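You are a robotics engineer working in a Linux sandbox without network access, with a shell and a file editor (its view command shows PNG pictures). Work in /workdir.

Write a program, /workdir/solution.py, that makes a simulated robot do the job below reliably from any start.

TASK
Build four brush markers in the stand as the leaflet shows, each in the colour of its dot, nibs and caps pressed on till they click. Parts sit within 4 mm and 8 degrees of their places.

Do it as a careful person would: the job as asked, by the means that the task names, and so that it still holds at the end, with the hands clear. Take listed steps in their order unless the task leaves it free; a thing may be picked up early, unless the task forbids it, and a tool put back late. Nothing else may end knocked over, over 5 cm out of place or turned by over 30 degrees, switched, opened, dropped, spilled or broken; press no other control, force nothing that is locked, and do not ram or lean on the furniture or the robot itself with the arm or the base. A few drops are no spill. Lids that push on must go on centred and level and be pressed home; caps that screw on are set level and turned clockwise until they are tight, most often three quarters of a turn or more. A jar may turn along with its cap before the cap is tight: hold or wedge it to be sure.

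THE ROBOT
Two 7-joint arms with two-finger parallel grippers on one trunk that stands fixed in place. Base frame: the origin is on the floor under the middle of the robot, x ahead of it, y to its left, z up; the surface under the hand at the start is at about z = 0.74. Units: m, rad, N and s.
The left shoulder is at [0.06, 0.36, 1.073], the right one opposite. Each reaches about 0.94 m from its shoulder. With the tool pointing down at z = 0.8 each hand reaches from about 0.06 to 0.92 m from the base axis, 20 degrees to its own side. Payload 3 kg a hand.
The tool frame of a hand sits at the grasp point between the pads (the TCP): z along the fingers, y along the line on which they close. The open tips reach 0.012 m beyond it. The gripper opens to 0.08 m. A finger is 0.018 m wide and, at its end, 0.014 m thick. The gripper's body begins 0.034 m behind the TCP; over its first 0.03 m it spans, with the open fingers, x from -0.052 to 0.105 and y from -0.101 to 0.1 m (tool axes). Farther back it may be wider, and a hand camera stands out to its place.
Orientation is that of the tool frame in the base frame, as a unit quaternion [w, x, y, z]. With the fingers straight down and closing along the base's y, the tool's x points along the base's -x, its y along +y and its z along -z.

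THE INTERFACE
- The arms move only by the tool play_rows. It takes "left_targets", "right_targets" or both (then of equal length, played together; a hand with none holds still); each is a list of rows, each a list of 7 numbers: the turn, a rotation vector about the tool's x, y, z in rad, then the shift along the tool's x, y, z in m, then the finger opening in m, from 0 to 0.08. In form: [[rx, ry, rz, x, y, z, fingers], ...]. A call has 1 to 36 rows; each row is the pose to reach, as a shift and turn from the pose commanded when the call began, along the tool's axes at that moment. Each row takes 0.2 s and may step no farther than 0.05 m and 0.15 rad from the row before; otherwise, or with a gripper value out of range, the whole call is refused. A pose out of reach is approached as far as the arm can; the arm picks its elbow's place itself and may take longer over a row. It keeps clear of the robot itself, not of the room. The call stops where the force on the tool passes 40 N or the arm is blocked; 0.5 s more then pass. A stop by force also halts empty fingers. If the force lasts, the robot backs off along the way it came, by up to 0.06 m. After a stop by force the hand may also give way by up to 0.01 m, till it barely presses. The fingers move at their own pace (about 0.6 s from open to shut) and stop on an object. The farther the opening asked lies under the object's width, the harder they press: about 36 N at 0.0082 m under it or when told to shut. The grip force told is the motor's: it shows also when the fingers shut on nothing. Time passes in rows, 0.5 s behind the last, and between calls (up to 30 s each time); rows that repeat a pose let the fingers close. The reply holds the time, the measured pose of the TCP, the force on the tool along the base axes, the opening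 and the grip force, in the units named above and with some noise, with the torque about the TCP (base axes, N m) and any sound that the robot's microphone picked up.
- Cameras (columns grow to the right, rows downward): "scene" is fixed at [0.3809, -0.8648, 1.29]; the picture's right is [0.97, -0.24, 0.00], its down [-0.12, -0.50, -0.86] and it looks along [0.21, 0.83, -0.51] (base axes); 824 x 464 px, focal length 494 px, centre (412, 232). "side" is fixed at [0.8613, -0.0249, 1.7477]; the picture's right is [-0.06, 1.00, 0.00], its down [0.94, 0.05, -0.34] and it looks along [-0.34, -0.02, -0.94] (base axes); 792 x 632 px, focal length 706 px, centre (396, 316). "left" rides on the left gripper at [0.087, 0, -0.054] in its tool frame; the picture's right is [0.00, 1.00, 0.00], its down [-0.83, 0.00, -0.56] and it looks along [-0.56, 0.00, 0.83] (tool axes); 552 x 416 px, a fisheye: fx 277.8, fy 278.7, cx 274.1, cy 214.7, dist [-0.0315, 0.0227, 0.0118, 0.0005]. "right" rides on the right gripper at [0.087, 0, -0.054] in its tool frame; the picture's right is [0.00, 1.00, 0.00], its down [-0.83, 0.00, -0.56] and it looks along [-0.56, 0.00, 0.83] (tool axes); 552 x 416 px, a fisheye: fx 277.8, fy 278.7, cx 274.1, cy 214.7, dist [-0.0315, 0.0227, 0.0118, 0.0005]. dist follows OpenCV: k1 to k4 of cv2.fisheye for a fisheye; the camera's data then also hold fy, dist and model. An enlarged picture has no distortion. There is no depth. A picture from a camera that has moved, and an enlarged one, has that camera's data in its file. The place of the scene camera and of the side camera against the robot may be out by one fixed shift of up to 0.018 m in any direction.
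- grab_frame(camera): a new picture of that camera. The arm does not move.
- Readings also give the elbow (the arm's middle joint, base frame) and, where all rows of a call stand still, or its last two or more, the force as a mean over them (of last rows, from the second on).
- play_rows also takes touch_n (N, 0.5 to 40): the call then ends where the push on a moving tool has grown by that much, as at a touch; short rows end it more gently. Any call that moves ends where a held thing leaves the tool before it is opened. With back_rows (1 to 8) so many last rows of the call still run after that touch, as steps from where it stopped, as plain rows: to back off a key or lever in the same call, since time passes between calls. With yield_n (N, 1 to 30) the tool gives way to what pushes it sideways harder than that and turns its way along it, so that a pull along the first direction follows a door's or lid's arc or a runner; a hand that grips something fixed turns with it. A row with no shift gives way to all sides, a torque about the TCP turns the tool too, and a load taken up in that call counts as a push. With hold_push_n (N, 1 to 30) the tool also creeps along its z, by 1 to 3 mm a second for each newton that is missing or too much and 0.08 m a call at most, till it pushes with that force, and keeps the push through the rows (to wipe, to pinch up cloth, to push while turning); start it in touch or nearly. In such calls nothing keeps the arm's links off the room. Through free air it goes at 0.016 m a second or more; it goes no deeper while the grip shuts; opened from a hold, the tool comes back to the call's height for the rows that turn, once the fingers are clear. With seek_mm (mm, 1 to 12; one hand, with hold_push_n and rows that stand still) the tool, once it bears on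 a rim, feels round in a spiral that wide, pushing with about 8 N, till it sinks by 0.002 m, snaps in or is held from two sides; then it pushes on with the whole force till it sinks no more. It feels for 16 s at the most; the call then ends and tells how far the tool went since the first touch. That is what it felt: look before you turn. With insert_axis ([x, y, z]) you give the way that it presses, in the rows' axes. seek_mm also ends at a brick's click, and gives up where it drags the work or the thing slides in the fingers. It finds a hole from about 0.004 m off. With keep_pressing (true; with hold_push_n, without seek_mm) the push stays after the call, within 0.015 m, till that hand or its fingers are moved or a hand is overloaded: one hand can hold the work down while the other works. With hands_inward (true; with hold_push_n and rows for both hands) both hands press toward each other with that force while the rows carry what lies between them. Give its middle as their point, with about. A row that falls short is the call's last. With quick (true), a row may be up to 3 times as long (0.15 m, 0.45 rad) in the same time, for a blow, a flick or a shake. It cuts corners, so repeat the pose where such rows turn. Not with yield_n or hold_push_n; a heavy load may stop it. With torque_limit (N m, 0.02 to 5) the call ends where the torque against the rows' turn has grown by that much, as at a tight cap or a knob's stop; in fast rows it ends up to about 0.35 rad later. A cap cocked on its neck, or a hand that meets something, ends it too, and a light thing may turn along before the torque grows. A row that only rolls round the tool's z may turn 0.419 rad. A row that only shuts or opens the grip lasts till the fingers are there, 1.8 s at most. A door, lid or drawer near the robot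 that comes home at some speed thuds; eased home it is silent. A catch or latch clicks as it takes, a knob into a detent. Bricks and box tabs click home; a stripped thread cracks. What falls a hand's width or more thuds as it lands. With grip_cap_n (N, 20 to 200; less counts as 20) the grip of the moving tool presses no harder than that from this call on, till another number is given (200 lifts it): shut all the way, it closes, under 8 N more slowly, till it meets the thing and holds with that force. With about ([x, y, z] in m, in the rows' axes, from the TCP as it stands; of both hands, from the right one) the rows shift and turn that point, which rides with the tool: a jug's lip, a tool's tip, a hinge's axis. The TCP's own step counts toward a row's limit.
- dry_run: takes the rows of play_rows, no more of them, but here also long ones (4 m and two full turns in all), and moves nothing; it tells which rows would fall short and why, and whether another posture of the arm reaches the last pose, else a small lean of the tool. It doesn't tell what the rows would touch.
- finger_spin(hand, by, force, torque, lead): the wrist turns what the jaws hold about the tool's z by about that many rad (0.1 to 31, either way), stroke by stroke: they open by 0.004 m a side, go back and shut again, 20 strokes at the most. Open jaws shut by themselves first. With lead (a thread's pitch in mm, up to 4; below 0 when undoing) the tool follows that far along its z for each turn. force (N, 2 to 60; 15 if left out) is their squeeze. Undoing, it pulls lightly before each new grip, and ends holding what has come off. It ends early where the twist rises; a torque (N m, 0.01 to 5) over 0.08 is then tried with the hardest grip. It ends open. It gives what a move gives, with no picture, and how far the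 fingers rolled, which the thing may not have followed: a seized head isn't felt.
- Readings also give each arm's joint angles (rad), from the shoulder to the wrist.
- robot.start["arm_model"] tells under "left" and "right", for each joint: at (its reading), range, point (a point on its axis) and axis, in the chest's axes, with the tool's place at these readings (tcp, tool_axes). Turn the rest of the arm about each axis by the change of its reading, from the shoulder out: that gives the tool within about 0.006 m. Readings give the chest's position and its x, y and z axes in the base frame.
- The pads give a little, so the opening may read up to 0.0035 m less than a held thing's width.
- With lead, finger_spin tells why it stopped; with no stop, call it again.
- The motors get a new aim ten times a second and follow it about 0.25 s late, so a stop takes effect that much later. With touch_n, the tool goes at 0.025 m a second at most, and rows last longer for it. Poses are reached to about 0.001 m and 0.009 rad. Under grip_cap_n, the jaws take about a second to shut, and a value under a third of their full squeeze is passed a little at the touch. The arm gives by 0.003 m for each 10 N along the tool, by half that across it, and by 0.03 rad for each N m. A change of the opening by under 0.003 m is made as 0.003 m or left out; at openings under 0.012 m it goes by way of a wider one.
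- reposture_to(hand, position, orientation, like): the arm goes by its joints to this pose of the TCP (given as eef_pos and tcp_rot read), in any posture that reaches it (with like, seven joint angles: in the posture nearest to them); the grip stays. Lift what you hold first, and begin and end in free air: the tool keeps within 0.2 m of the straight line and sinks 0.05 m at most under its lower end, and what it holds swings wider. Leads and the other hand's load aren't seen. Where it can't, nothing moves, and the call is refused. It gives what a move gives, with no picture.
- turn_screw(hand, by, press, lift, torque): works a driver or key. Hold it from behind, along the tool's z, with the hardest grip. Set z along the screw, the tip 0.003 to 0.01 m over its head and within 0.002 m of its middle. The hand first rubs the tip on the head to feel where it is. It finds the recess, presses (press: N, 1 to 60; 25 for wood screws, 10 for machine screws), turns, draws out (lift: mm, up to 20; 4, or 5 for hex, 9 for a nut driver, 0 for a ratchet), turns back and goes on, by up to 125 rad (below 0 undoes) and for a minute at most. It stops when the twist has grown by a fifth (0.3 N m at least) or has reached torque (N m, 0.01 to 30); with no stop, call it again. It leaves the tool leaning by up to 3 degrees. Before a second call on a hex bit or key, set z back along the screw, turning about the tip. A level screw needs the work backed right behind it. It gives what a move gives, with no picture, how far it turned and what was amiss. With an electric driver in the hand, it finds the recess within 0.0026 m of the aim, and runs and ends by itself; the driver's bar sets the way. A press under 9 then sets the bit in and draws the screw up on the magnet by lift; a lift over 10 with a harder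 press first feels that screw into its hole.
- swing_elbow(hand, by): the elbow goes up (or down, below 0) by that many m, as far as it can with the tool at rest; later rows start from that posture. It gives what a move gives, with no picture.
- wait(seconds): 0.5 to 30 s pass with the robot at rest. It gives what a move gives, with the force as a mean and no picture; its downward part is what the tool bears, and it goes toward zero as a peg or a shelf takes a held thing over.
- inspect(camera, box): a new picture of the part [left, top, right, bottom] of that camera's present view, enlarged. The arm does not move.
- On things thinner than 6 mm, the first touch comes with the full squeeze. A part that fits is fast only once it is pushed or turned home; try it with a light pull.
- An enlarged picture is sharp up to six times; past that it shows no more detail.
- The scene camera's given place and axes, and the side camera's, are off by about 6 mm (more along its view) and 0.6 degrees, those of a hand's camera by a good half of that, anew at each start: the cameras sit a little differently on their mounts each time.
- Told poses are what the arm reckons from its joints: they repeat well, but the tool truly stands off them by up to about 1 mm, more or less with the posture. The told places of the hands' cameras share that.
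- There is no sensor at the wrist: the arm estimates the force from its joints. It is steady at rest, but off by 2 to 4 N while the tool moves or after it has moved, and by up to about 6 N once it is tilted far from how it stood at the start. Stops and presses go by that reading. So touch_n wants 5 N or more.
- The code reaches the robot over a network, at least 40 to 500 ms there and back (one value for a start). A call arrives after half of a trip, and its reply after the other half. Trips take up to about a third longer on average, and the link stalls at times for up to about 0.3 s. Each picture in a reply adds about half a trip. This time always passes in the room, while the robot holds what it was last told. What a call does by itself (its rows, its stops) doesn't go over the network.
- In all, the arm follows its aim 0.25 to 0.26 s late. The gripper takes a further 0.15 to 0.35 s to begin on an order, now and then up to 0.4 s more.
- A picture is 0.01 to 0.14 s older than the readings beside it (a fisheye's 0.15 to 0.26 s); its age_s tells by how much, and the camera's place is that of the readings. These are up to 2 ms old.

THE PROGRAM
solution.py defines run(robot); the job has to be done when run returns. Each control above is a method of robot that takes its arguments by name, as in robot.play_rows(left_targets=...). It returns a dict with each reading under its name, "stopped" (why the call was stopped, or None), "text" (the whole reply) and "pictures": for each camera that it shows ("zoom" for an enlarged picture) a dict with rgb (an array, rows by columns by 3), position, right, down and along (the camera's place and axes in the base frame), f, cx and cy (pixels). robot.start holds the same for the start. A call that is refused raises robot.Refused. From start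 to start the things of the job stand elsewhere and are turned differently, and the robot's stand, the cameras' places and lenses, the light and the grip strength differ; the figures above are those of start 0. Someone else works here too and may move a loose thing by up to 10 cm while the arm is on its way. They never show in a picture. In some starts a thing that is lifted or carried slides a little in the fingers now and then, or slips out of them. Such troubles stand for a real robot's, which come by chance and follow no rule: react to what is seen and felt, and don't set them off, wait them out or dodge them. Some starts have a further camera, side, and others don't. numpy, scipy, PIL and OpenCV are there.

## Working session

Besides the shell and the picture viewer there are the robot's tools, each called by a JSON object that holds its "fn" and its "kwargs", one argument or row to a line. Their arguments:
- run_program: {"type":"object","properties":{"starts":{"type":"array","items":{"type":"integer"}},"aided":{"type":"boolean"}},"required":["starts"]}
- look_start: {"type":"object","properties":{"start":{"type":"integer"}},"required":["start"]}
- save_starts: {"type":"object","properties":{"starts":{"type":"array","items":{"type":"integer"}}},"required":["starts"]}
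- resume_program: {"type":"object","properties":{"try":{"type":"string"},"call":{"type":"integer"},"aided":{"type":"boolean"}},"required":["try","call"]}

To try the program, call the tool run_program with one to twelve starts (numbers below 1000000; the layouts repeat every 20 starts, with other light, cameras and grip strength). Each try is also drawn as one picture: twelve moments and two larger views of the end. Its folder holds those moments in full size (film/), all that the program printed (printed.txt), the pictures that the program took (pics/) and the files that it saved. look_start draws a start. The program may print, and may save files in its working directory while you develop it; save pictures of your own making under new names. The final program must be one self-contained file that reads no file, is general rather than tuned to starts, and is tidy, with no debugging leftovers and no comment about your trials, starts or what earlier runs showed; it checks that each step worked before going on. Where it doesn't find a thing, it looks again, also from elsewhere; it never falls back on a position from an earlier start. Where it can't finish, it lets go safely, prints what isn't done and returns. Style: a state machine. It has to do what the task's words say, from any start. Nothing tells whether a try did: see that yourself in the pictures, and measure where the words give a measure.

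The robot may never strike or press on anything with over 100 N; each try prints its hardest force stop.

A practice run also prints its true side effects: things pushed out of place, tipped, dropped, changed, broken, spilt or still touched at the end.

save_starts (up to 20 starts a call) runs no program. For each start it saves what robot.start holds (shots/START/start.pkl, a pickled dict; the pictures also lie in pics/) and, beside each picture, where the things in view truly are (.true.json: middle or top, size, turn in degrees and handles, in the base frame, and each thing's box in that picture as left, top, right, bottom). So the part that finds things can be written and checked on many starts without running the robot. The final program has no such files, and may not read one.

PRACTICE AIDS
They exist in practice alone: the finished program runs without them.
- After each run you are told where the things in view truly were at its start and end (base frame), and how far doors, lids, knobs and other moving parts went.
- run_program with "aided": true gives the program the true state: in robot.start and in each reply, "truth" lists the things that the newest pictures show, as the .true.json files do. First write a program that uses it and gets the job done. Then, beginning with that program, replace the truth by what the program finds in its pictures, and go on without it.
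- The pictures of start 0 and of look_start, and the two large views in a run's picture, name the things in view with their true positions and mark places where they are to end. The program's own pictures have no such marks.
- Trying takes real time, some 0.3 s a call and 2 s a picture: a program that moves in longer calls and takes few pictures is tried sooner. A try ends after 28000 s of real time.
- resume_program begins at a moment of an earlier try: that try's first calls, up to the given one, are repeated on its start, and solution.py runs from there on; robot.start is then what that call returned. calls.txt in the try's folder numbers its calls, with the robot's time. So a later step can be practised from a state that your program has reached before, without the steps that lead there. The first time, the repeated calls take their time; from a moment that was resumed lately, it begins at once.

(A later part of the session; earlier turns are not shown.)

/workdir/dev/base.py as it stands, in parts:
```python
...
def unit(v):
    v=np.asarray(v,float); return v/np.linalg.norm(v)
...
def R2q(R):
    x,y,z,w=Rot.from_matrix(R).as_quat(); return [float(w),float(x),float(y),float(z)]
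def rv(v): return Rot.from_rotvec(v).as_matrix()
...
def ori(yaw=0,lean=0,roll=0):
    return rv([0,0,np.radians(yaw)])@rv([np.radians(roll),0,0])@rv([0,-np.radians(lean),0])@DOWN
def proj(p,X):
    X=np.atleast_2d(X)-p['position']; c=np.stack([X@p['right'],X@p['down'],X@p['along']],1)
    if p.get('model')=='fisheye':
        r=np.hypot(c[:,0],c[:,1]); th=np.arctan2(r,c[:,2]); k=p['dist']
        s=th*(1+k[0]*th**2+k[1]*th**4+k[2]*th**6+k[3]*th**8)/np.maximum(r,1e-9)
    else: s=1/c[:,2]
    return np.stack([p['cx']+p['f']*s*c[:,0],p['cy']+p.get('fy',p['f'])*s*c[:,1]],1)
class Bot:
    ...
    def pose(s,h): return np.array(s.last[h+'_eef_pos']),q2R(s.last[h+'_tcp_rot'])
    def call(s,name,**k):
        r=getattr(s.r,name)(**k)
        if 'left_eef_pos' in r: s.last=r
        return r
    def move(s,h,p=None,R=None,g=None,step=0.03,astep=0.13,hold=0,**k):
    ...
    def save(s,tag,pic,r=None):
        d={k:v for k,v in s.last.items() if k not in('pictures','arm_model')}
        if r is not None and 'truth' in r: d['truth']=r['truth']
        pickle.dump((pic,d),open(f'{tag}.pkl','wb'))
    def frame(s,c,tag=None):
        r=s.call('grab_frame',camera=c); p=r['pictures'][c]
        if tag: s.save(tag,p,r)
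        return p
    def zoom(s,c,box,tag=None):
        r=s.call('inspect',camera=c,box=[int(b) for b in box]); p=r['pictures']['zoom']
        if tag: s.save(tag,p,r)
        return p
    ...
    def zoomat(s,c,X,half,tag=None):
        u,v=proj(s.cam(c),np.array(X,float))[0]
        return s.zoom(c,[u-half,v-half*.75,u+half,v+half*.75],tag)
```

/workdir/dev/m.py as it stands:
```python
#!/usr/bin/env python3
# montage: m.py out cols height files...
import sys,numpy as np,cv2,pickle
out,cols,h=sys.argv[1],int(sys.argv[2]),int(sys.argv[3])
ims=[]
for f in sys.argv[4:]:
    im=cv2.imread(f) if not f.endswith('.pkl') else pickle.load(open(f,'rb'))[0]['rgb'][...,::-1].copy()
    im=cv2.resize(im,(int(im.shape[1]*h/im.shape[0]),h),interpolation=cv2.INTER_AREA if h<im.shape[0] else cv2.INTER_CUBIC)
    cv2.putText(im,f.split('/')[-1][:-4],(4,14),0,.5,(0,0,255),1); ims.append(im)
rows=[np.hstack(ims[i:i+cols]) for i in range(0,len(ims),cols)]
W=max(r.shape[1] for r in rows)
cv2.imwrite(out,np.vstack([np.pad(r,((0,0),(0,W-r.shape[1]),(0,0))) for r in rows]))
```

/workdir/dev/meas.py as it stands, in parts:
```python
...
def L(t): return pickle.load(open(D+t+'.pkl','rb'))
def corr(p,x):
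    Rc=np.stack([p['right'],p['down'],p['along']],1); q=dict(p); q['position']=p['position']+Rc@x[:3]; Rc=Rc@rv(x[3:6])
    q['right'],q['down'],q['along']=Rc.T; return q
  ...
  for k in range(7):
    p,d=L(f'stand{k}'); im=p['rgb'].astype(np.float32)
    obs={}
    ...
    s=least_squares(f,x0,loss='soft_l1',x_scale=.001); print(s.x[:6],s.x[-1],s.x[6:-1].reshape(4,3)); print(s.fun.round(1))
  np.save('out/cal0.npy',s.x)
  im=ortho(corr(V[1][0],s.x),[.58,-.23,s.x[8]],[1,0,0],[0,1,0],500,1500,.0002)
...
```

View /workdir/out/a.jpg

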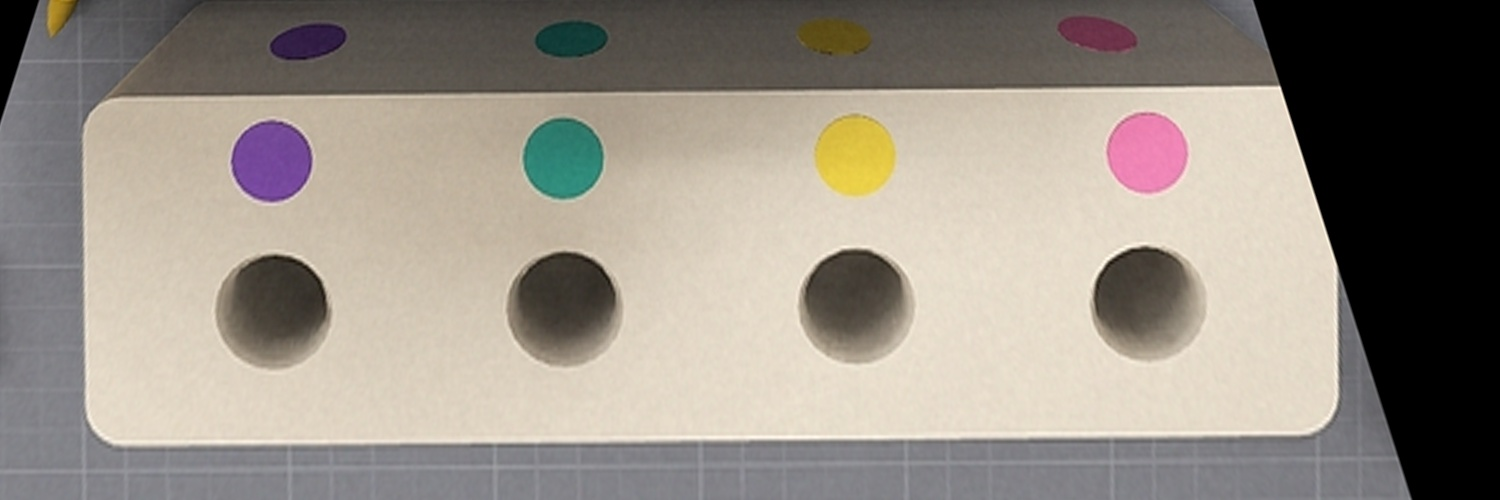

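```bash
cd /workdir; cat > dev/meas2.py <<'E'
import sys; sys.path.insert(0,'dev')
from meas import *
def edges(img,uv,n,reach):
    t=np.arange(-reach-2,reach+2.01,.5)
    P=(uv[:,None]+n[:,None]*t[None,:,None]).astype(np.float32)
    s=cv2.remap(img,P[...,0],P[...,1],cv2.INTER_LINEAR,borderMode=cv2.BORDER_REPLICATE)
    g=np.linalg.norm(s[:,4:]-s[:,:-4],axis=2); t=t[2:-2]
    j=np.clip(g[:,1:-1].argmax(1)+1,1,len(t)-2); i=np.arange(len(uv))
    a,b,c=g[i,j-1],g[i,j],g[i,j+1]
    off=t[j]+.5*np.clip(.5*(a-c)/np.minimum(a-2*b+c,-1e-6),-1,1)
    ok=(b>12)&(uv>reach+2).all(1)&(uv<549-reach).all(1)
    return uv+n*off[:,None],ok
V=[L(f'stand{k}')[0] for k in range(7)]+[L('hole')[0]]
for p in V: p['img']=cv2.GaussianBlur(p['rgb'].astype(np.float32),(0,0),.8); p['cx']-=.5; p['cy']-=.5
th=np.linspace(0,2*np.pi,32,endpoint=False); C=np.stack([np.cos(th),np.sin(th),0*th],1)
names='x y z yaw pitch rdot dx rhole fx fz back half'.split()
def model(g,p):
    x,y,z,yaw,pitch,rd,dx,rh,fx,fz,back,half=g
    X=[];T=[]
    for i in range(4):
        yy=(i-1.5)*pitch
        X+=[C*rd+[-dx,yy,0],C*rh+[0,yy,0]]; T+=[np.cross([0,0,1],C)]*2
        if p['position'][0]<.55:
            Cf=C[:,[2,0,1]]; X+=[Cf*rd+[-fx,yy,-fz]]; T+=[np.cross([1,0,0],Cf)]
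    s=np.linspace(-.11,.11,40)[:,None]
    for e in (back,-fx): X+=[s*[0,1,0]+[e,0,0]]; T+=[s*0+[0,1,0]]
    s=np.linspace(-.03,.015,12)[:,None]
    for e in (half,-half): X+=[s*[1,0,0]+[0,e,0]]; T+=[s*0+[1,0,0]]
    R=rv([0,0,yaw]); return np.vstack(X)@R.T+[x,y,z],np.vstack(T)@R.T
x=np.r_[np.zeros(7),.640,-.0895,.792,0,.058,.008,.030,.0115,.042,.02,.027,.125]
for it,reach in enumerate([12,8,6,4,3,2,2]):
    O=[]
    for p in V:
        q=corr(p,x); q['f']*=1+x[6]; X,T=model(x[7:],p); uv=proj(q,X); t=proj(q,X+T*1e-4)-uv; n=np.stack([t[:,1],-t[:,0]],1); n/=np.linalg.norm(n,axis=1)[:,None]
        O.append((*edges(p['img'],uv,n,reach),n))
    xi=x.copy()
    def f(x,split=False):
        r=[]
        for p,(e,ok,n) in zip(V,O):
            q=corr(p,x); q['f']*=1+x[6]; r.append(((proj(q,model(x[7:],p)[0])-e)*n).sum(1)[ok])
        if split: return r
        if it<2: r.append((x-xi)[11:]*1e5)
        if it<6: r.append([x[6]*1e5])
        return np.concatenate(r)
    x=least_squares(f,x,loss='cauchy',f_scale=reach/5,x_scale=.001).x
    print(it,x[:7]*1000,dict(zip(names,(x[7:]*1000).round(2).tolist())),[round(float(np.median(abs(r))),2) for r in f(x,True)])
    if it==5: np.save('out/cal0.npy',x)
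E
python3 dev/meas2.py
```

```text
0 [ 0.3294  3.2448  0.4008  1.1823 -7.8119  8.4157  0.    ] {'x': 634.41, 'y': -92.86, 'z': 795.08, 'yaw': -6.76, 'pitch': 58.0, 'rdot': 7.6, 'dx': 22.69, 'rhole': 11.5, 'fx': 29.84, 'fz': 20.0, 'back': 40.5, 'half': 125.0} [1.03, 2.94, 2.24, 3.4, 0.93, 1.64, 1.64, 26.09]
1 [-0.9573  4.426   2.7159  2.9597 -4.947   5.2841  0.    ] {'x': 631.53, 'y': -93.65, 'z': 795.71, 'yaw': -1.91, 'pitch': 58.0, 'rdot': 7.61, 'dx': 18.73, 'rhole': 11.5, 'fx': 25.83, 'fz': 20.0, 'back': 43.71, 'half': 125.0} [0.56, 0.92, 0.48, 0.6, 0.54, 0.63, 0.7, 7.24]
2 [-0.382   4.5235 -1.9769  2.9001 -7.3608  5.0401 -0.    ] {'x': 631.36, 'y': -94.42, 'z': 795.83, 'yaw': -1.97, 'pitch': 59.18, 'rdot': 8.35, 'dx': 18.38, 'rhole': 12.31, 'fx': 26.21, 'fz': 19.21, 'back': 44.68, 'half': 124.67} [0.38, 0.93, 0.39, 0.46, 0.5, 0.5, 0.55, 3.84]
3 [-0.328   4.5963 -4.8199  2.736  -7.6192  5.0878 -0.    ] {'x': 631.24, 'y': -94.98, 'z': 795.89, 'yaw': -2.05, 'pitch': 59.93, 'rdot': 8.98, 'dx': 17.85, 'rhole': 12.74, 'fx': 26.4, 'fz': 18.19, 'back': 45.32, 'half': 124.34} [0.33, 0.86, 0.37, 0.36, 0.55, 0.38, 0.38, 1.59]
4 [-0.3615  4.5291 -5.832   2.3505 -7.4702  4.6454  0.    ] {'x': 631.14, 'y': -95.75, 'z': 795.87, 'yaw': -1.67, 'pitch': 60.13, 'rdot': 9.46, 'dx': 17.31, 'rhole': 13.36, 'fx': 26.42, 'fz': 18.64, 'back': 45.62, 'half': 124.09} [0.27, 0.89, 0.33, 0.32, 0.48, 0.34, 0.33, 0.21]
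5 [-0.3506  4.3372 -5.3369  1.623  -7.5598  4.1221  0.    ] {'x': 631.14, 'y': -96.55, 'z': 795.8, 'yaw': -1.24, 'pitch': 60.02, 'rdot': 10.04, 'dx': 16.62, 'rhole': 13.92, 'fx': 26.37, 'fz': 19.32, 'back': 45.54, 'half': 123.08} [0.24, 0.8, 0.31, 0.27, 0.43, 0.3, 0.31, 0.24]
6 [-0.19    4.2822 -5.7113  1.202  -8.1769  4.954   2.6277] {'x': 631.15, 'y': -97.2, 'z': 795.8, 'yaw': -2.05, 'pitch': 60.21, 'rdot': 10.78, 'dx': 15.81, 'rhole': 14.58, 'fx': 26.31, 'fz': 18.91, 'back': 45.53, 'half': 122.25} [0.26, 0.73, 0.35, 0.31, 0.4, 0.33, 0.22, 1.67]
```

```bash
cd /workdir; cat > dev/meas3.py <<'E'
import sys; sys.path.insert(0,'dev')
from meas import *
V=[]
for k in range(7):
    p,d=L(f'stand{k}'); p['cx']-=.5; p['cy']-=.5
    lab=cv2.cvtColor(p['rgb'].astype(np.float32)/255,cv2.COLOR_RGB2Lab); m=(np.hypot(lab[...,1]-1,lab[...,2]-9)>22).astype(np.uint8)
    n,l,st,ce=cv2.connectedComponentsWithStats(m); obs={}
    for i,y in enumerate([-.175,-.117,-.059,0.0]):
        uv=proj(p,[.61,y,.792])[0]; dd=np.linalg.norm(ce-uv,axis=1)+1000*((st[:,4]<200)|(st[:,4]>1500)); j=dd.argmin()
        if dd[j]<30: obs[i]=ce[j]
    V.append((p,obs)); print(k,obs)
def f(x):
    r=[]
    for p,obs in V:
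        q=corr(p,x)
        for i,c in obs.items(): r+=list(proj(q,x[6+3*i:9+3*i])[0]-c)
    return np.array(r)
x0=np.r_[np.zeros(6),np.array([[.606,y,.794] for y in [-.18,-.12,-.06,0]]).ravel()]
s=least_squares(f,x0,loss='soft_l1',x_scale=.001); print(s.x[:6],s.x[6:].reshape(4,3)); print(s.fun.round(1))
E
python3 dev/meas3.py
```

```text
0 {0: array([123.4959, 236.2274]), 1: array([241.801 , 235.5561]), 2: array([361.0181, 234.9694]), 3: array([481.0989, 234.2184])}
1 {0: array([118.5006, 247.8204]), 1: array([240.7855, 247.0792]), 2: array([363.4827, 246.1259]), 3: array([486.6375, 245.1369])}
2 {0: array([259.567 , 105.8311]), 1: array([301.2861, 226.4801]), 2: array([338.3912, 334.0588]), 3: array([371.7962, 430.4329])}
3 {0: array([202.6359, 396.1598]), 1: array([237.1281, 296.4469])}
4 {0: array([127.9379, 244.6885]), 1: array([254.0796, 238.9639]), 2: array([352.8595, 234.5785]), 3: array([432.3148, 230.9421])}
5 {0: array([144.0542, 230.7209]), 1: array([241.0462, 233.6209]), 2: array([358.2836, 237.035 ]), 3: array([502.7088, 241.2643])}
6 {1: array([233.246 , 256.7169]), 2: array([375.9352, 256.0673]), 3: array([518.917 , 255.4073])}
[-0.0003  0.0042  0.0082  0.0032 -0.0073  0.0037] [[ 0.6188 -0.1648  0.7957]
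 [ 0.6188 -0.108   0.7957]
 [ 0.6187 -0.0513  0.7957]
 [ 0.6187  0.0052  0.7957]]
[ 0.3  0.3  0.6  0.3  0.6  0.1  0.5  0.  -1.1 -1.1 -0.9 -0.8 -1.  -0.4 -1.5  0.1 -0.4  0.1 -0.2 -0.2  0.2 -0.4  0.5 -0.4 -0.5  0.  -0.5 -0.2  0.7  0.   0.6
  0.2  0.5  0.1  0.2  0.2 -0.1  0.5  0.2  0.4  0.4  0.1  0.7 -0.2 -0.3  0.2 -0.3  0.2 -0.3  0.2]
```

```bash
cd /workdir; sed -i 's/^x=np.r_\[np.zeros(7).*/x=np.r_[-.0003,.0042,.0026,.0032,-.0073,.0037,0,.648,-.0796,.7957,0,.058,.008,.030,.0115,.042,.02,.027,.125]/; s/\[12,8,6,4,3,2,2\]/[6,6,6,4,3,2,2]/' dev/meas2.py; python3 dev/meas2.py
```

```text
0 [ 0.1893  4.0843  1.9404  2.0188 -9.638   1.1736 -0.    ] {'x': 648.45, 'y': -79.59, 'z': 795.73, 'yaw': 2.24, 'pitch': 58.19, 'rdot': 8.0, 'dx': 30.0, 'rhole': 11.36, 'fx': 42.97, 'fz': 22.5, 'back': 26.8, 'half': 125.0} [0.32, 0.75, 0.53, 0.23, 0.35, 0.41, 0.5, 1.24]
1 [ 0.1997  4.0237  2.0058  1.814  -9.7179  0.9821 -0.0001] {'x': 648.44, 'y': -79.58, 'z': 795.71, 'yaw': 2.39, 'pitch': 58.2, 'rdot': 8.02, 'dx': 30.0, 'rhole': 11.36, 'fx': 42.97, 'fz': 22.5, 'back': 26.8, 'half': 125.0} [0.34, 0.72, 0.52, 0.27, 0.36, 0.44, 0.5, 1.56]
2 [-0.4726  4.1433 -0.6425  2.181  -6.9828  1.2471 -0.0001] {'x': 648.58, 'y': -79.42, 'z': 795.77, 'yaw': 2.28, 'pitch': 58.85, 'rdot': 8.14, 'dx': 30.33, 'rhole': 11.49, 'fx': 43.45, 'fz': 22.7, 'back': 27.09, 'half': 126.37} [0.32, 0.71, 0.44, 0.25, 0.35, 0.46, 0.42, 0.82]
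3 [-0.5797  4.1096 -1.0723  1.9715 -6.5308  1.5668 -0.0001] {'x': 648.61, 'y': -79.39, 'z': 795.77, 'yaw': 1.9, 'pitch': 58.96, 'rdot': 8.16, 'dx': 30.39, 'rhole': 11.54, 'fx': 43.53, 'fz': 22.74, 'back': 27.13, 'half': 126.58} [0.33, 0.76, 0.44, 0.28, 0.33, 0.43, 0.41, 0.69]
4 [-0.6709  4.0882 -1.3573  1.801  -6.141   1.8861 -0.0001] {'x': 648.64, 'y': -79.38, 'z': 795.78, 'yaw': 1.55, 'pitch': 59.03, 'rdot': 8.18, 'dx': 30.43, 'rhole': 11.57, 'fx': 43.59, 'fz': 22.77, 'back': 27.16, 'half': 126.72} [0.3, 0.77, 0.44, 0.29, 0.3, 0.41, 0.41, 0.5]
5 [-0.7888  4.0736 -1.6377  1.6485 -5.6224  2.0576 -0.    ] {'x': 648.65, 'y': -79.37, 'z': 795.78, 'yaw': 1.33, 'pitch': 59.08, 'rdot': 8.19, 'dx': 30.45, 'rhole': 11.58, 'fx': 43.62, 'fz': 22.8, 'back': 27.19, 'half': 126.84} [0.28, 0.83, 0.44, 0.29, 0.27, 0.39, 0.39, 0.44]
6 [-0.8766  4.0589 -0.6572  1.7363 -5.3497  1.4452 -7.5423] {'x': 648.65, 'y': -79.29, 'z': 795.81, 'yaw': 2.07, 'pitch': 59.29, 'rdot': 8.21, 'dx': 30.55, 'rhole': 11.63, 'fx': 43.76, 'fz': 22.89, 'back': 27.28, 'half': 127.33} [0.31, 0.78, 0.44, 0.28, 0.25, 0.43, 0.38, 0.42]
```

```bash
cd /workdir
cat >> dev/base.py <<'E'

def turns(axis,angle): return Rot.from_rotvec(np.multiply.outer(angle,axis))
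def angle_about(axis,u,v):
    return np.arctan2(np.cross(u,v)@axis,(u*v).sum(-1)-(u@axis)*(v@axis))
def two_turns(a,b,u,v,sign):
    rest=(u*u).sum(-1)-(v@a)**2-(u@b)**2
    mid=np.outer(v@a,a)+np.outer(u@b,b)+np.outer(sign*np.sqrt(np.maximum(rest,0)),np.cross(a,b))
    return angle_about(a,mid,v),angle_about(b,u,mid),rest>=0
class Kin:
    def __init__(s,start,h):
        m=start['arm_model'][h]; C=np.array(start['chest axes']); o=np.array(start['chest position'])
        s.at=np.array(m['at']); s.lo,s.hi=np.array(m['range']).T
        s.pt=np.array(m['point'])@C+o; s.ax=np.array([unit(a) for a in np.array(m['axis'])@C])
        s.tcp=np.array(m['tcp'])@C+o; s.R=Rot.from_matrix((np.array(m['tool_axes'])@C).T)
    def fk(s,q):
        q=np.atleast_2d(q); R=Rot.identity(len(q)); pts=[np.tile(s.pt[0],(len(q),1))]; ch=np.vstack([s.pt,s.tcp])
        for i in range(7):
            R=R*turns(s.ax[i],q[:,i]-s.at[i]); pts.append(pts[-1]+R.apply(ch[i+1]-ch[i]))
        return np.stack(pts,1),(R*s.R).as_matrix()
    def ik(s,p,R,n=96):
        ax,pt=s.ax,s.pt; S,W=pt[0],pt[4]
        d7,s1,s2=[a.ravel() for a in np.meshgrid(np.linspace(s.lo[6],s.hi[6],n)-s.at[6],[1,-1],[1,-1])]
        G=Rot.from_matrix(R)*s.R.inv(); back=turns(ax[6],-d7)
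        u=back.apply(G.inv().apply(S-p)+s.tcp-pt[6])+pt[6]-W
        a,b=W-pt[3],S-pt[3]
        c=(a@a+b@b-(u*u).sum(1))/(2*np.linalg.norm(a)*np.linalg.norm(b)); now=angle_about(ax[3],a,b)
        d4=now-np.sign(now)*np.arccos(np.clip(c,-1,1))
        d5,d6,ok=two_turns(ax[4],ax[5],u,turns(ax[3],-d4).apply(b)-a,s1)
        U=G*back*turns(ax[5],-d6)*turns(ax[4],-d5)*turns(ax[3],-d4)
        d1,d2,_=two_turns(ax[0],ax[1],np.tile(ax[2],(len(u),1)),U.apply(ax[2]),s2)
        d3=(turns(ax[1],-d2)*turns(ax[0],-d1)*U).as_rotvec()@ax[2]
        q=(np.stack([d1,d2,d3,d4,d5,d6,d7],1)+s.at-s.lo)%(2*np.pi)+s.lo
        return q[ok&(abs(c)<1)&(q<s.hi).all(1)]
    def best(s,p,R,q0):
        q=s.ik(p,R)
        if not len(q): return None
        m=np.minimum(q-s.lo,s.hi-q)
        cost=(np.maximum(0,.5-m)**2).sum(1)*20+.1*abs(q-q0).sum(1)+.3*q[:,2]**2
        return q[cost.argmin()]
def go(b,h,p,R):
    k=Kin(b.r.start,h); q=k.best(np.array(p),R,np.array(b.last[h+'_joint angles'])); t=b.last['clock']
    r=b.call('reposture_to',hand=h,position=[float(v) for v in p],orientation=R2q(R),like=[float(v) for v in q])
    print('go',h,q.round(2),'got',np.round(r[h+'_joint angles']-q,2),'err',((b.pose(h)[0]-p)*1e3).round(1),'t',round(r['clock']-t,1),r['stopped'])
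    return r
def show(b,h,tag,name=None):
    r=b.last; ex={k:v for k,v in r.items() if not k.startswith(('left_','right_','chest','left joints','right joints')) and k not in('text','truth','pictures','clock') and v is not None}
    t=[(t['name'].split()[-1],t['centre'],t['tilt']) for t in r.get('truth',[]) if name and all(w in t['name'] for w in name.split())]
    print(tag,r['clock'],r[h+'_eef_pos'],'F',r[h+'_contact_force'],'g',r[h+'_opening'],r[h+'_gripper_force'],ex,t)
E
cat > dev/e3.py <<'E'
def run(robot):
    b=Bot(robot); h='left'; Z=np.array([0,0,1.])
    b.frame('side')
    go(b,'right',[0.35,-0.5,1.0],ori(0,0))
    hole=np.array([.6486,-.0794-1.5*.0585,.796])
    R=ori(0,-33); c=np.array([.556,.164,.770]); G=c+[.018,0,0]-R[:,2]*.0025
    b.move(h,g=.04)
    r=go(b,h,G+Z*.12,R); print(r['text'])
    b.move(h,G+Z*.02,R)
    for i in range(4):
        show(b,h,'settle'); b.call('wait',seconds=.5)
    b.move(h,G,R,step=.008); b.move(h,G,R,g=0.,hold=5); show(b,h,'grip')
    b.move(h,G+Z*.12,R); b.zoom(h,[140,130,410,400],'held0')
    R=ori(0,57); off=Z*.061-R[:,2]*.0025
    go(b,h,hole+off+Z*.08,R)
    b.move(h,hole+off+Z*.01,R); b.move(h,hole+off+Z*.004,R); b.zoom(h,[140,130,410,400],'held1'); b.frame(h,'held1f'); b.call('wait',seconds=.5); show(b,h,'above','purple barrel')
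    for dz in (0,-.004,-.008,-.014,-.02,-.026):
        r=b.move(h,hole+off+Z*dz,R,step=.003,touch_n=8); show(b,h,f'in{dz}','purple barrel')
        if r['stopped']: break
    b.move(h,g=.034,hold=3); show(b,h,'open','purple barrel')
    b.move(h,b.pose(h)[0]+Z*.07,R); b.zoom(h,[140,130,410,400],'held2');b.call('wait',seconds=.5); show(b,h,'up','purple barrel')
    R=ori(0,45); G=np.array([.7,.237,.834])-R[:,2]*.0025
    go(b,h,G+Z*.1,R); b.move(h,G+Z*.03,R); b.move(h,G,R,step=.01); b.move(h,G,R,g=0.,hold=5); show(b,h,'grip','purple cart')
    b.move(h,G+Z*.05,R,step=.01); show(b,h,'lift','purple cart'); b.move(h,G+Z*.14,R)
    top=np.array([t for t in b.call('grab_frame',camera='scene')['truth'] if t['name']=='purple marker barrel'][0]['centre'])+Z*.043
    top[:2]=hole[:2]; off=Z*.078-R[:,2]*.0025
    go(b,h,top+off+Z*.04,R); b.move(h,top+off+Z*.01,R); b.move(h,top+off+Z*.004,R); b.zoom(h,[140,70,410,340],'held3');b.call('wait',seconds=.5); show(b,h,'above','purple cart')
    for dz in (0,-.004,-.01,-.03,-.05,-.062):
        r=b.move(h,top+off+Z*dz,R,step=.004,touch_n=8); show(b,h,f'in{dz}','purple cart')
        if r['stopped']: break
    b.move(h,g=.034,hold=3); show(b,h,'open','purple cart')
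    b.move(h,b.pose(h)[0]+Z*.03,R); b.zoomat(h,top,80,'held4');b.call('wait',seconds=.5); show(b,h,'up','purple')
    b.move(h,b.pose(h)[0]+Z*.07,R); go(b,h,[.4,.4,1.],ori())
    h='right'
    for nm,c,yaw,sh,low in (('nib',[.486,-.457,.7605],-56,.0235-.014,.014),('cap',[.484,-.218,.7625],62,0,.0255)):
        R=ori(yaw,-40); a=-np.array([np.cos(np.radians(yaw)),np.sin(np.radians(yaw)),0]); G=np.array(c)+a*sh; G[2]=.752+.016
        loc=R.T@(np.array(c)+a*(sh+low)-G)
        b.move(h,g=.04); go(b,h,G+Z*.12,R); b.move(h,G+Z*.02,R); b.move(h,G,R,step=.006); b.zoom(h,[170,170,380,380],nm+'0'); b.move(h,G,R,g=0.,hold=5); show(b,h,'grip','purple '+nm)
        b.move(h,G+Z*.15,R); R=ori(0,50); off=-R@loc+Z*(.006 if nm=='nib' else .04)
        go(b,h,top+off+Z*.07,R); b.move(h,top+off+Z*.01,R); b.move(h,top+off+Z*.003,R); b.zoom(h,[170,150,380,360],nm+'1'); b.call('wait',seconds=.5); show(b,h,'above','purple '+nm)
        r=b.move(h,top-R@loc-Z*.012,R,step=.003,touch_n=6); show(b,h,'touch','purple '+nm); b.zoomat(h,top,80,nm+'2')
        for i in range(12):
            r=b.call('play_rows',right_targets=[[0,0,0,*map(float,R.T@(-Z*.001)),0.]]*3); show(b,h,f'p{i}','purple '+nm)
            if r[h+'_contact_force'][2]>30 or r['stopped']: break
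        b.move(h,g=.036,hold=3); b.move(h,b.pose(h)[0]+Z*.05,R); b.zoomat(h,top+Z*.02,80,nm+'3');b.move(h,b.pose(h)[0]+Z*.07,R); show(b,h,'up','purple')
E
cat dev/base.py dev/e3.py > solution.py; python3 - <<'E'
import sys; sys.path.insert(0,'dev')
from base import *
d=pickle.load(open('shots/0/start.pkl','rb'))
for h in ('left','right'):
    k=Kin(d,h); t=time.time(); q=k.ik(np.array([.6,0,.85]),ori(0,50)); print(time.time()-t,len(q)); P,R=k.fk(q); print(abs(P[:,-1]-[.6,0,.85]).max(),abs(R-ori(0,50)).max(),k.best(np.array([.6,0,.85]),ori(0,50),k.at))
E
```

```text
0.0028734207153320312 115
0.7606628452585761 1.780803839358792e-15 [ 0.0263579   0.31672529  0.05969503  2.18219826  0.32075614 -0.24051875
 -0.27319179]
0.0024869441986083984 122
0.7609015346443334 1.1364274303371034e-15 [-0.0540397   0.31907351  0.15112578  2.17338195  0.42645953 -0.24194832
 -0.39371137]
```

{"fn": "run_program", "kwargs": {
  "starts": [0],
  "aided": true
}}

```text
start 0: the program crashed; ended at 75 s after 55 calls; force stops 0; side effects: marker nib purple is still touched; picture: runs/004_start0/film.png
truly, at the start (base frame, m): pink marker barrel middle [0.556, 0.219, 0.77], turned 90.0 degrees; pink ink cartridge middle [0.7, 0.149, 0.8], turned 90.0 degrees; yellow marker barrel middle [0.556, 0.109, 0.77], turned 90.0 degrees; yellow ink cartridge middle [0.7, 0.281, 0.8], turned 90.0 degrees; teal marker barrel middle [0.556, 0.274, 0.77], turned 90.0 degrees; teal ink cartridge middle [0.7, 0.105, 0.8], turned 90.0 degrees; purple marker barrel middle [0.556, 0.164, 0.77], turned 90.0 degrees; purple ink cartridge middle [0.7, 0.237, 0.8], turned 90.0 degrees; pink brush nib middle [0.55, -0.397, 0.76], turned 137.0 degrees; pink marker cap middle [0.516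, -0.291, 0.763], turned -47.0 degrees; yellow brush nib middle [0.587, -0.224, 0.761], turned -109.0 degrees; yellow marker cap middle [0.643, -0.406, 0.763], turned 1.0 degrees; teal brush nib middle [0.766, -0.348, 0.761], turned 100.0 degrees; teal marker cap middle [0.767, -0.401, 0.762], turned 34.0 degrees; purple brush nib middle [0.486, -0.457, 0.76], turned -146.0 degrees; purple marker cap middle [0.484, -0.218, 0.763], turned 152.0 degrees
truly, at the end (base frame, m): pink marker barrel middle [0.569, 0.215, 0.77], turned 89.0 degrees; pink ink cartridge middle [0.711, 0.143, 0.8], turned 74.0 degrees; yellow marker barrel middle [0.566, 0.105, 0.77], turned 89.0 degrees; yellow ink cartridge middle [0.713, 0.275, 0.8], turned 96.0 degrees; teal marker barrel middle [0.57, 0.27, 0.77], turned 89.0 degrees; teal ink cartridge middle [0.71, 0.1, 0.8], turned 104.0 degrees; purple marker barrel middle [0.566, -0.173, 0.762], turned 95.0 degrees; purple ink cartridge middle [0.646, -0.164, 0.802], turned 71.0 degrees; pink brush nib middle [0.551, -0.4, 0.76], turned 136.0 degrees; pink marker cap middle [0.518, -0.292, 0.763], turned -48.0 degrees; yellow brush nib middle [0.592, -0.227, 0.761], turned -110.0 degrees; yellow marker cap middle [0.644, -0.41, 0.763], turned 0.0 degrees; teal brush nib middle [0.768, -0.351, 0.761], turned 99.0 degrees; teal marker cap middle [0.769, -0.408, 0.762], turned 33.0 degrees; purple brush nib middle [0.487, -0.46, 0.911], turned -146.0 degrees; purple marker cap middle [0.487, -0.219, 0.763], turned 151.0 degrees
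, [0.661, -0.17, 0.853], 5)]
in0 50.3 [0.6465, -0.1668, 0.8852] F [0.2, -1.0, 1.3] g 0.0082 36.5 {} [('cartridge', [0.661, -0.17, 0.849], 5)]
in-0.004 51.4 [0.6472, -0.1679, 0.8805] F [-1.4, -0.8, 1.6] g 0.0082 36.1 {} [('cartridge', [0.662, -0.171, 0.845], 5)]
in-0.01 52.5 [0.6473, -0.167, 0.8758] F [-0.3, -0.2, 2.9] g 0.0082 35.8 {} [('cartridge', [0.662, -0.17, 0.84], 5)]
in-0.03 53.8 [0.6473, -0.1665, 0.8758] F [0.2, 0.8, 1.2] g 0.008 35.9 {'stopped': "stopped in row 3 (left hand): the force on the tool changed by as much as was asked; the commanded pose now lies on the row's line, as far along as the tool got", 'stopped in row 3 (left hand)': "the force on the tool changed by as much as was asked; the commanded pose now lies on the row's line, as far along as the tool got"} [('cartridge', [0.662, -0.169, 0.84], 4)]
open 55.8 [0.6472, -0.1666, 0.8758] F [0.1, 0.2, 0.2] g 0.034 0.0 {} [('cartridge', [0.646, -0.164, 0.802], 23)]
up 58.4 [0.6462, -0.1662, 0.9056] F [0.1, -0.2, -0.5] g 0.034 0.0 {} [('barrel', [0.566, -0.173, 0.762], 90), ('cartridge', [0.646, -0.164, 0.802], 23), ('nib', [0.487, -0.459, 0.761], 90), ('cap', [0.487, -0.219, 0.763], 90)]
go left [ 0.23 -1.23 -1.11  2.71 -1.02  1.44 -0.15] got [ 0.39  0.5   0.35  0.06  0.45 -0.42  0.48] err [-0.3  0.   0.4] t 3.6 None
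go right [-0.07  0.46 -0.61  2.21  0.44  1.29 -0.03] got [ 0.25 -0.14  0.05 -0.01  0.1   0.05  0.29] err [ 0.1 -0.3  0.1] t 3.1 None
grip 73.0 [0.4807, -0.4494, 0.768] F [-0.6, 1.7, 0.4] g 0.0161 35.6 {} [('nib', [0.487, -0.459, 0.76], 90)]
Traceback (most recent call last):
  File "solution.py", line 146, in run
    go(b,h,top+off+Z*.07,R); b.move(h,top+off+Z*.01,R); b.move(h,top+off+Z*.003,R); b.zoom(h,[170,150,380,360],nm+'1'); b.call('wait',seconds=.5); show(b,h,'above','purple '+nm)
    ~~^^^^^^^^^^^^^^^^^^^^^
  File "solution.py", line 100, in go
    r=b.call('reposture_to',hand=h,position=[float(v) for v in p],orientation=R2q(R),like=[float(v) for v in q])
  File "solution.py", line 25, in call
    r=getattr(s.r,name)(**k)
Refused: it found no way there; nothing moved
```

```bash
cd /workdir; R=$(ls -d runs/* | tail -1); grep -v '^right_\|^left_\|^chest' $R/printed.txt | cut -c1-330; dev/m.py out/b.jpg 5 340 $R/held*.pkl $R/nib?.pkl $R/cap?.pkl
```

```text
go right [ 0.29 -1.24 -1.06  2.77 -0.99  1.44 -0.03] got [ 0.23  0.2   0.09  0.02  0.14 -0.18  0.25] err [-0.1 -0.2  0. ] t 2.9 None
go left [0.23 0.56 0.09 1.72 0.13 1.42 0.27] got [-0.01  0.    0.    0.   -0.01 -0.01 -0.  ] err [ 0.1 -0.3 -0.7] t 1.8 None
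clock: 6.0
settle 7.6 [0.5743, 0.1635, 0.7931] F [-0.7, -1.9, -0.8] g 0.0401 0.1 {} []
settle 8.8 [0.5742, 0.164, 0.7931] F [-1.0, -2.0, -1.1] g 0.0401 0.1 {} []
settle 10.0 [0.5742, 0.164, 0.793] F [-0.9, -2.0, -1.1] g 0.0401 0.0 {} []
settle 11.2 [0.5742, 0.1639, 0.793] F [-0.9, -2.0, -1.1] g 0.0401 0.0 {} []
grip 15.6 [0.5767, 0.1656, 0.7754] F [-3.9, 2.3, 16.2] g 0.0258 35.5 {} []
go left [ 0.02  0.32 -0.1   1.64  0.39  0.21 -0.39] got [ 1.6   0.82 -0.97  0.02 -0.31 -0.02  1.53] err [-0.1  0.1  0.5] t 4.0 None
above 25.3 [0.6463, -0.1674, 0.8627] F [-0.7, -0.4, -0.8] g 0.0184 36.0 {} [('barrel', [0.656, -0.168, 0.844], 1)]
in0 26.4 [0.6466, -0.1669, 0.8588] F [-0.2, 0.3, 0.9] g 0.0184 35.9 {} [('barrel', [0.657, -0.168, 0.84], 2)]
in-0.004 28.0 [0.6467, -0.1672, 0.858] F [-0.4, -0.1, 1.1] g 0.0184 36.4 {'stopped': "stopped in row 2 (left hand): the force on the tool changed by as much as was asked; the commanded pose now lies on the row's line, as far along as the tool got", 'stopped in row 2 (left hand)': "the force on the tool changed by as much as was 
open 29.9 [0.6467, -0.1673, 0.858] F [-0.3, -0.1, 1.1] g 0.0344 0.2 {} [('barrel', [0.566, -0.173, 0.762], 90)]
up 32.8 [0.6468, -0.1671, 0.9273] F [-0.3, 0.7, 1.0] g 0.0344 0.1 {} [('barrel', [0.566, -0.173, 0.762], 90)]
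go left [ 0.73  0.46 -0.51  2.28  0.07 -0.3   0.27] got [-0.01 -0.01  0.    0.   -0.02  0.    0.01] err [-0.1  0.7  0.5] t 2.5 None
grip 39.9 [0.6978, 0.2347, 0.8361] F [-0.5, -3.4, 1.7] g 0.0082 36.1 {} [('cartridge', [0.712, 0.233, 0.8], 3)]
lift 41.6 [0.6982, 0.2392, 0.8853] F [-0.9, 0.1, -0.2] g 0.0082 35.9 {} [('cartridge', [0.713, 0.236, 0.85], 5)]
go left [ 0.24  0.47 -0.3   1.58  0.36  0.34 -0.27] got [ 1.25  0.54 -0.59  0.01 -0.21 -0.02  1.21] err [ 0.2 -0.2  0.2] t 2.5 None
above 49.2 [0.6467, -0.1669, 0.8893] F [0.6, 0.1, 0.2] g 0.0082 35.7 {} [('cartridge', [0.661, -0.17, 0.853], 5)]
in0 50.3 [0.6465, -0.1668, 0.8852] F [0.2, -1.0, 1.3] g 0.0082 36.5 {} [('cartridge', [0.661, -0.17, 0.849], 5)]
in-0.004 51.4 [0.6472, -0.1679, 0.8805] F [-1.4, -0.8, 1.6] g 0.0082 36.1 {} [('cartridge', [0.662, -0.171, 0.845], 5)]
in-0.01 52.5 [0.6473, -0.167, 0.8758] F [-0.3, -0.2, 2.9] g 0.0082 35.8 {} [('cartridge', [0.662, -0.17, 0.84], 5)]
in-0.03 53.8 [0.6473, -0.1665, 0.8758] F [0.2, 0.8, 1.2] g 0.008 35.9 {'stopped': "stopped in row 3 (left hand): the force on the tool changed by as much as was asked; the commanded pose now lies on the row's line, as far along as the tool got", 'stopped in row 3 (left hand)': "the force on the tool changed by as much as was ask
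open 55.8 [0.6472, -0.1666, 0.8758] F [0.1, 0.2, 0.2] g 0.034 0.0 {} [('cartridge', [0.646, -0.164, 0.802], 23)]
up 58.4 [0.6462, -0.1662, 0.9056] F [0.1, -0.2, -0.5] g 0.034 0.0 {} [('barrel', [0.566, -0.173, 0.762], 90), ('cartridge', [0.646, -0.164, 0.802], 23), ('nib', [0.487, -0.459, 0.761], 90), ('cap', [0.487, -0.219, 0.763], 90)]
go left [ 0.23 -1.23 -1.11  2.71 -1.02  1.44 -0.15] got [ 0.39  0.5   0.35  0.06  0.45 -0.42  0.48] err [-0.3  0.   0.4] t 3.6 None
go right [-0.07  0.46 -0.61  2.21  0.44  1.29 -0.03] got [ 0.25 -0.14  0.05 -0.01  0.1   0.05  0.29] err [ 0.1 -0.3  0.1] t 3.1 None
grip 73.0 [0.4807, -0.4494, 0.768] F [-0.6, 1.7, 0.4] g 0.0161 35.6 {} [('nib', [0.487, -0.459, 0.76], 90)]
Traceback (most recent call last):
  File "solution.py", line 146, in run
    go(b,h,top+off+Z*.07,R); b.move(h,top+off+Z*.01,R); b.move(h,top+off+Z*.003,R); b.zoom(h,[170,150,380,360],nm+'1'); b.call('wait',seconds=.5); show(b,h,'above','purple '+nm)
    ~~^^^^^^^^^^^^^^^^^^^^^
  File "solution.py", line 100, in go
    r=b.call('reposture_to',hand=h,position=[float(v) for v in p],orientation=R2q(R),like=[float(v) for v in q])
  File "solution.py", line 25, in call
    r=getattr(s.r,name)(**k)
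Refused: it found no way there; nothing movedTraceback (most recent call last):
  File "/workdir/dev/m.py", line 7, in <module>
    im=cv2.imread(f) if not f.endswith('.pkl') else pickle.load(open(f,'rb'))[0]['rgb'][...,::-1].copy()
                                                                ~~~~^^^^^^^^
FileNotFoundError: [Errno 2] No such file or directory: 'runs/004_start0/cap?.pkl'
```

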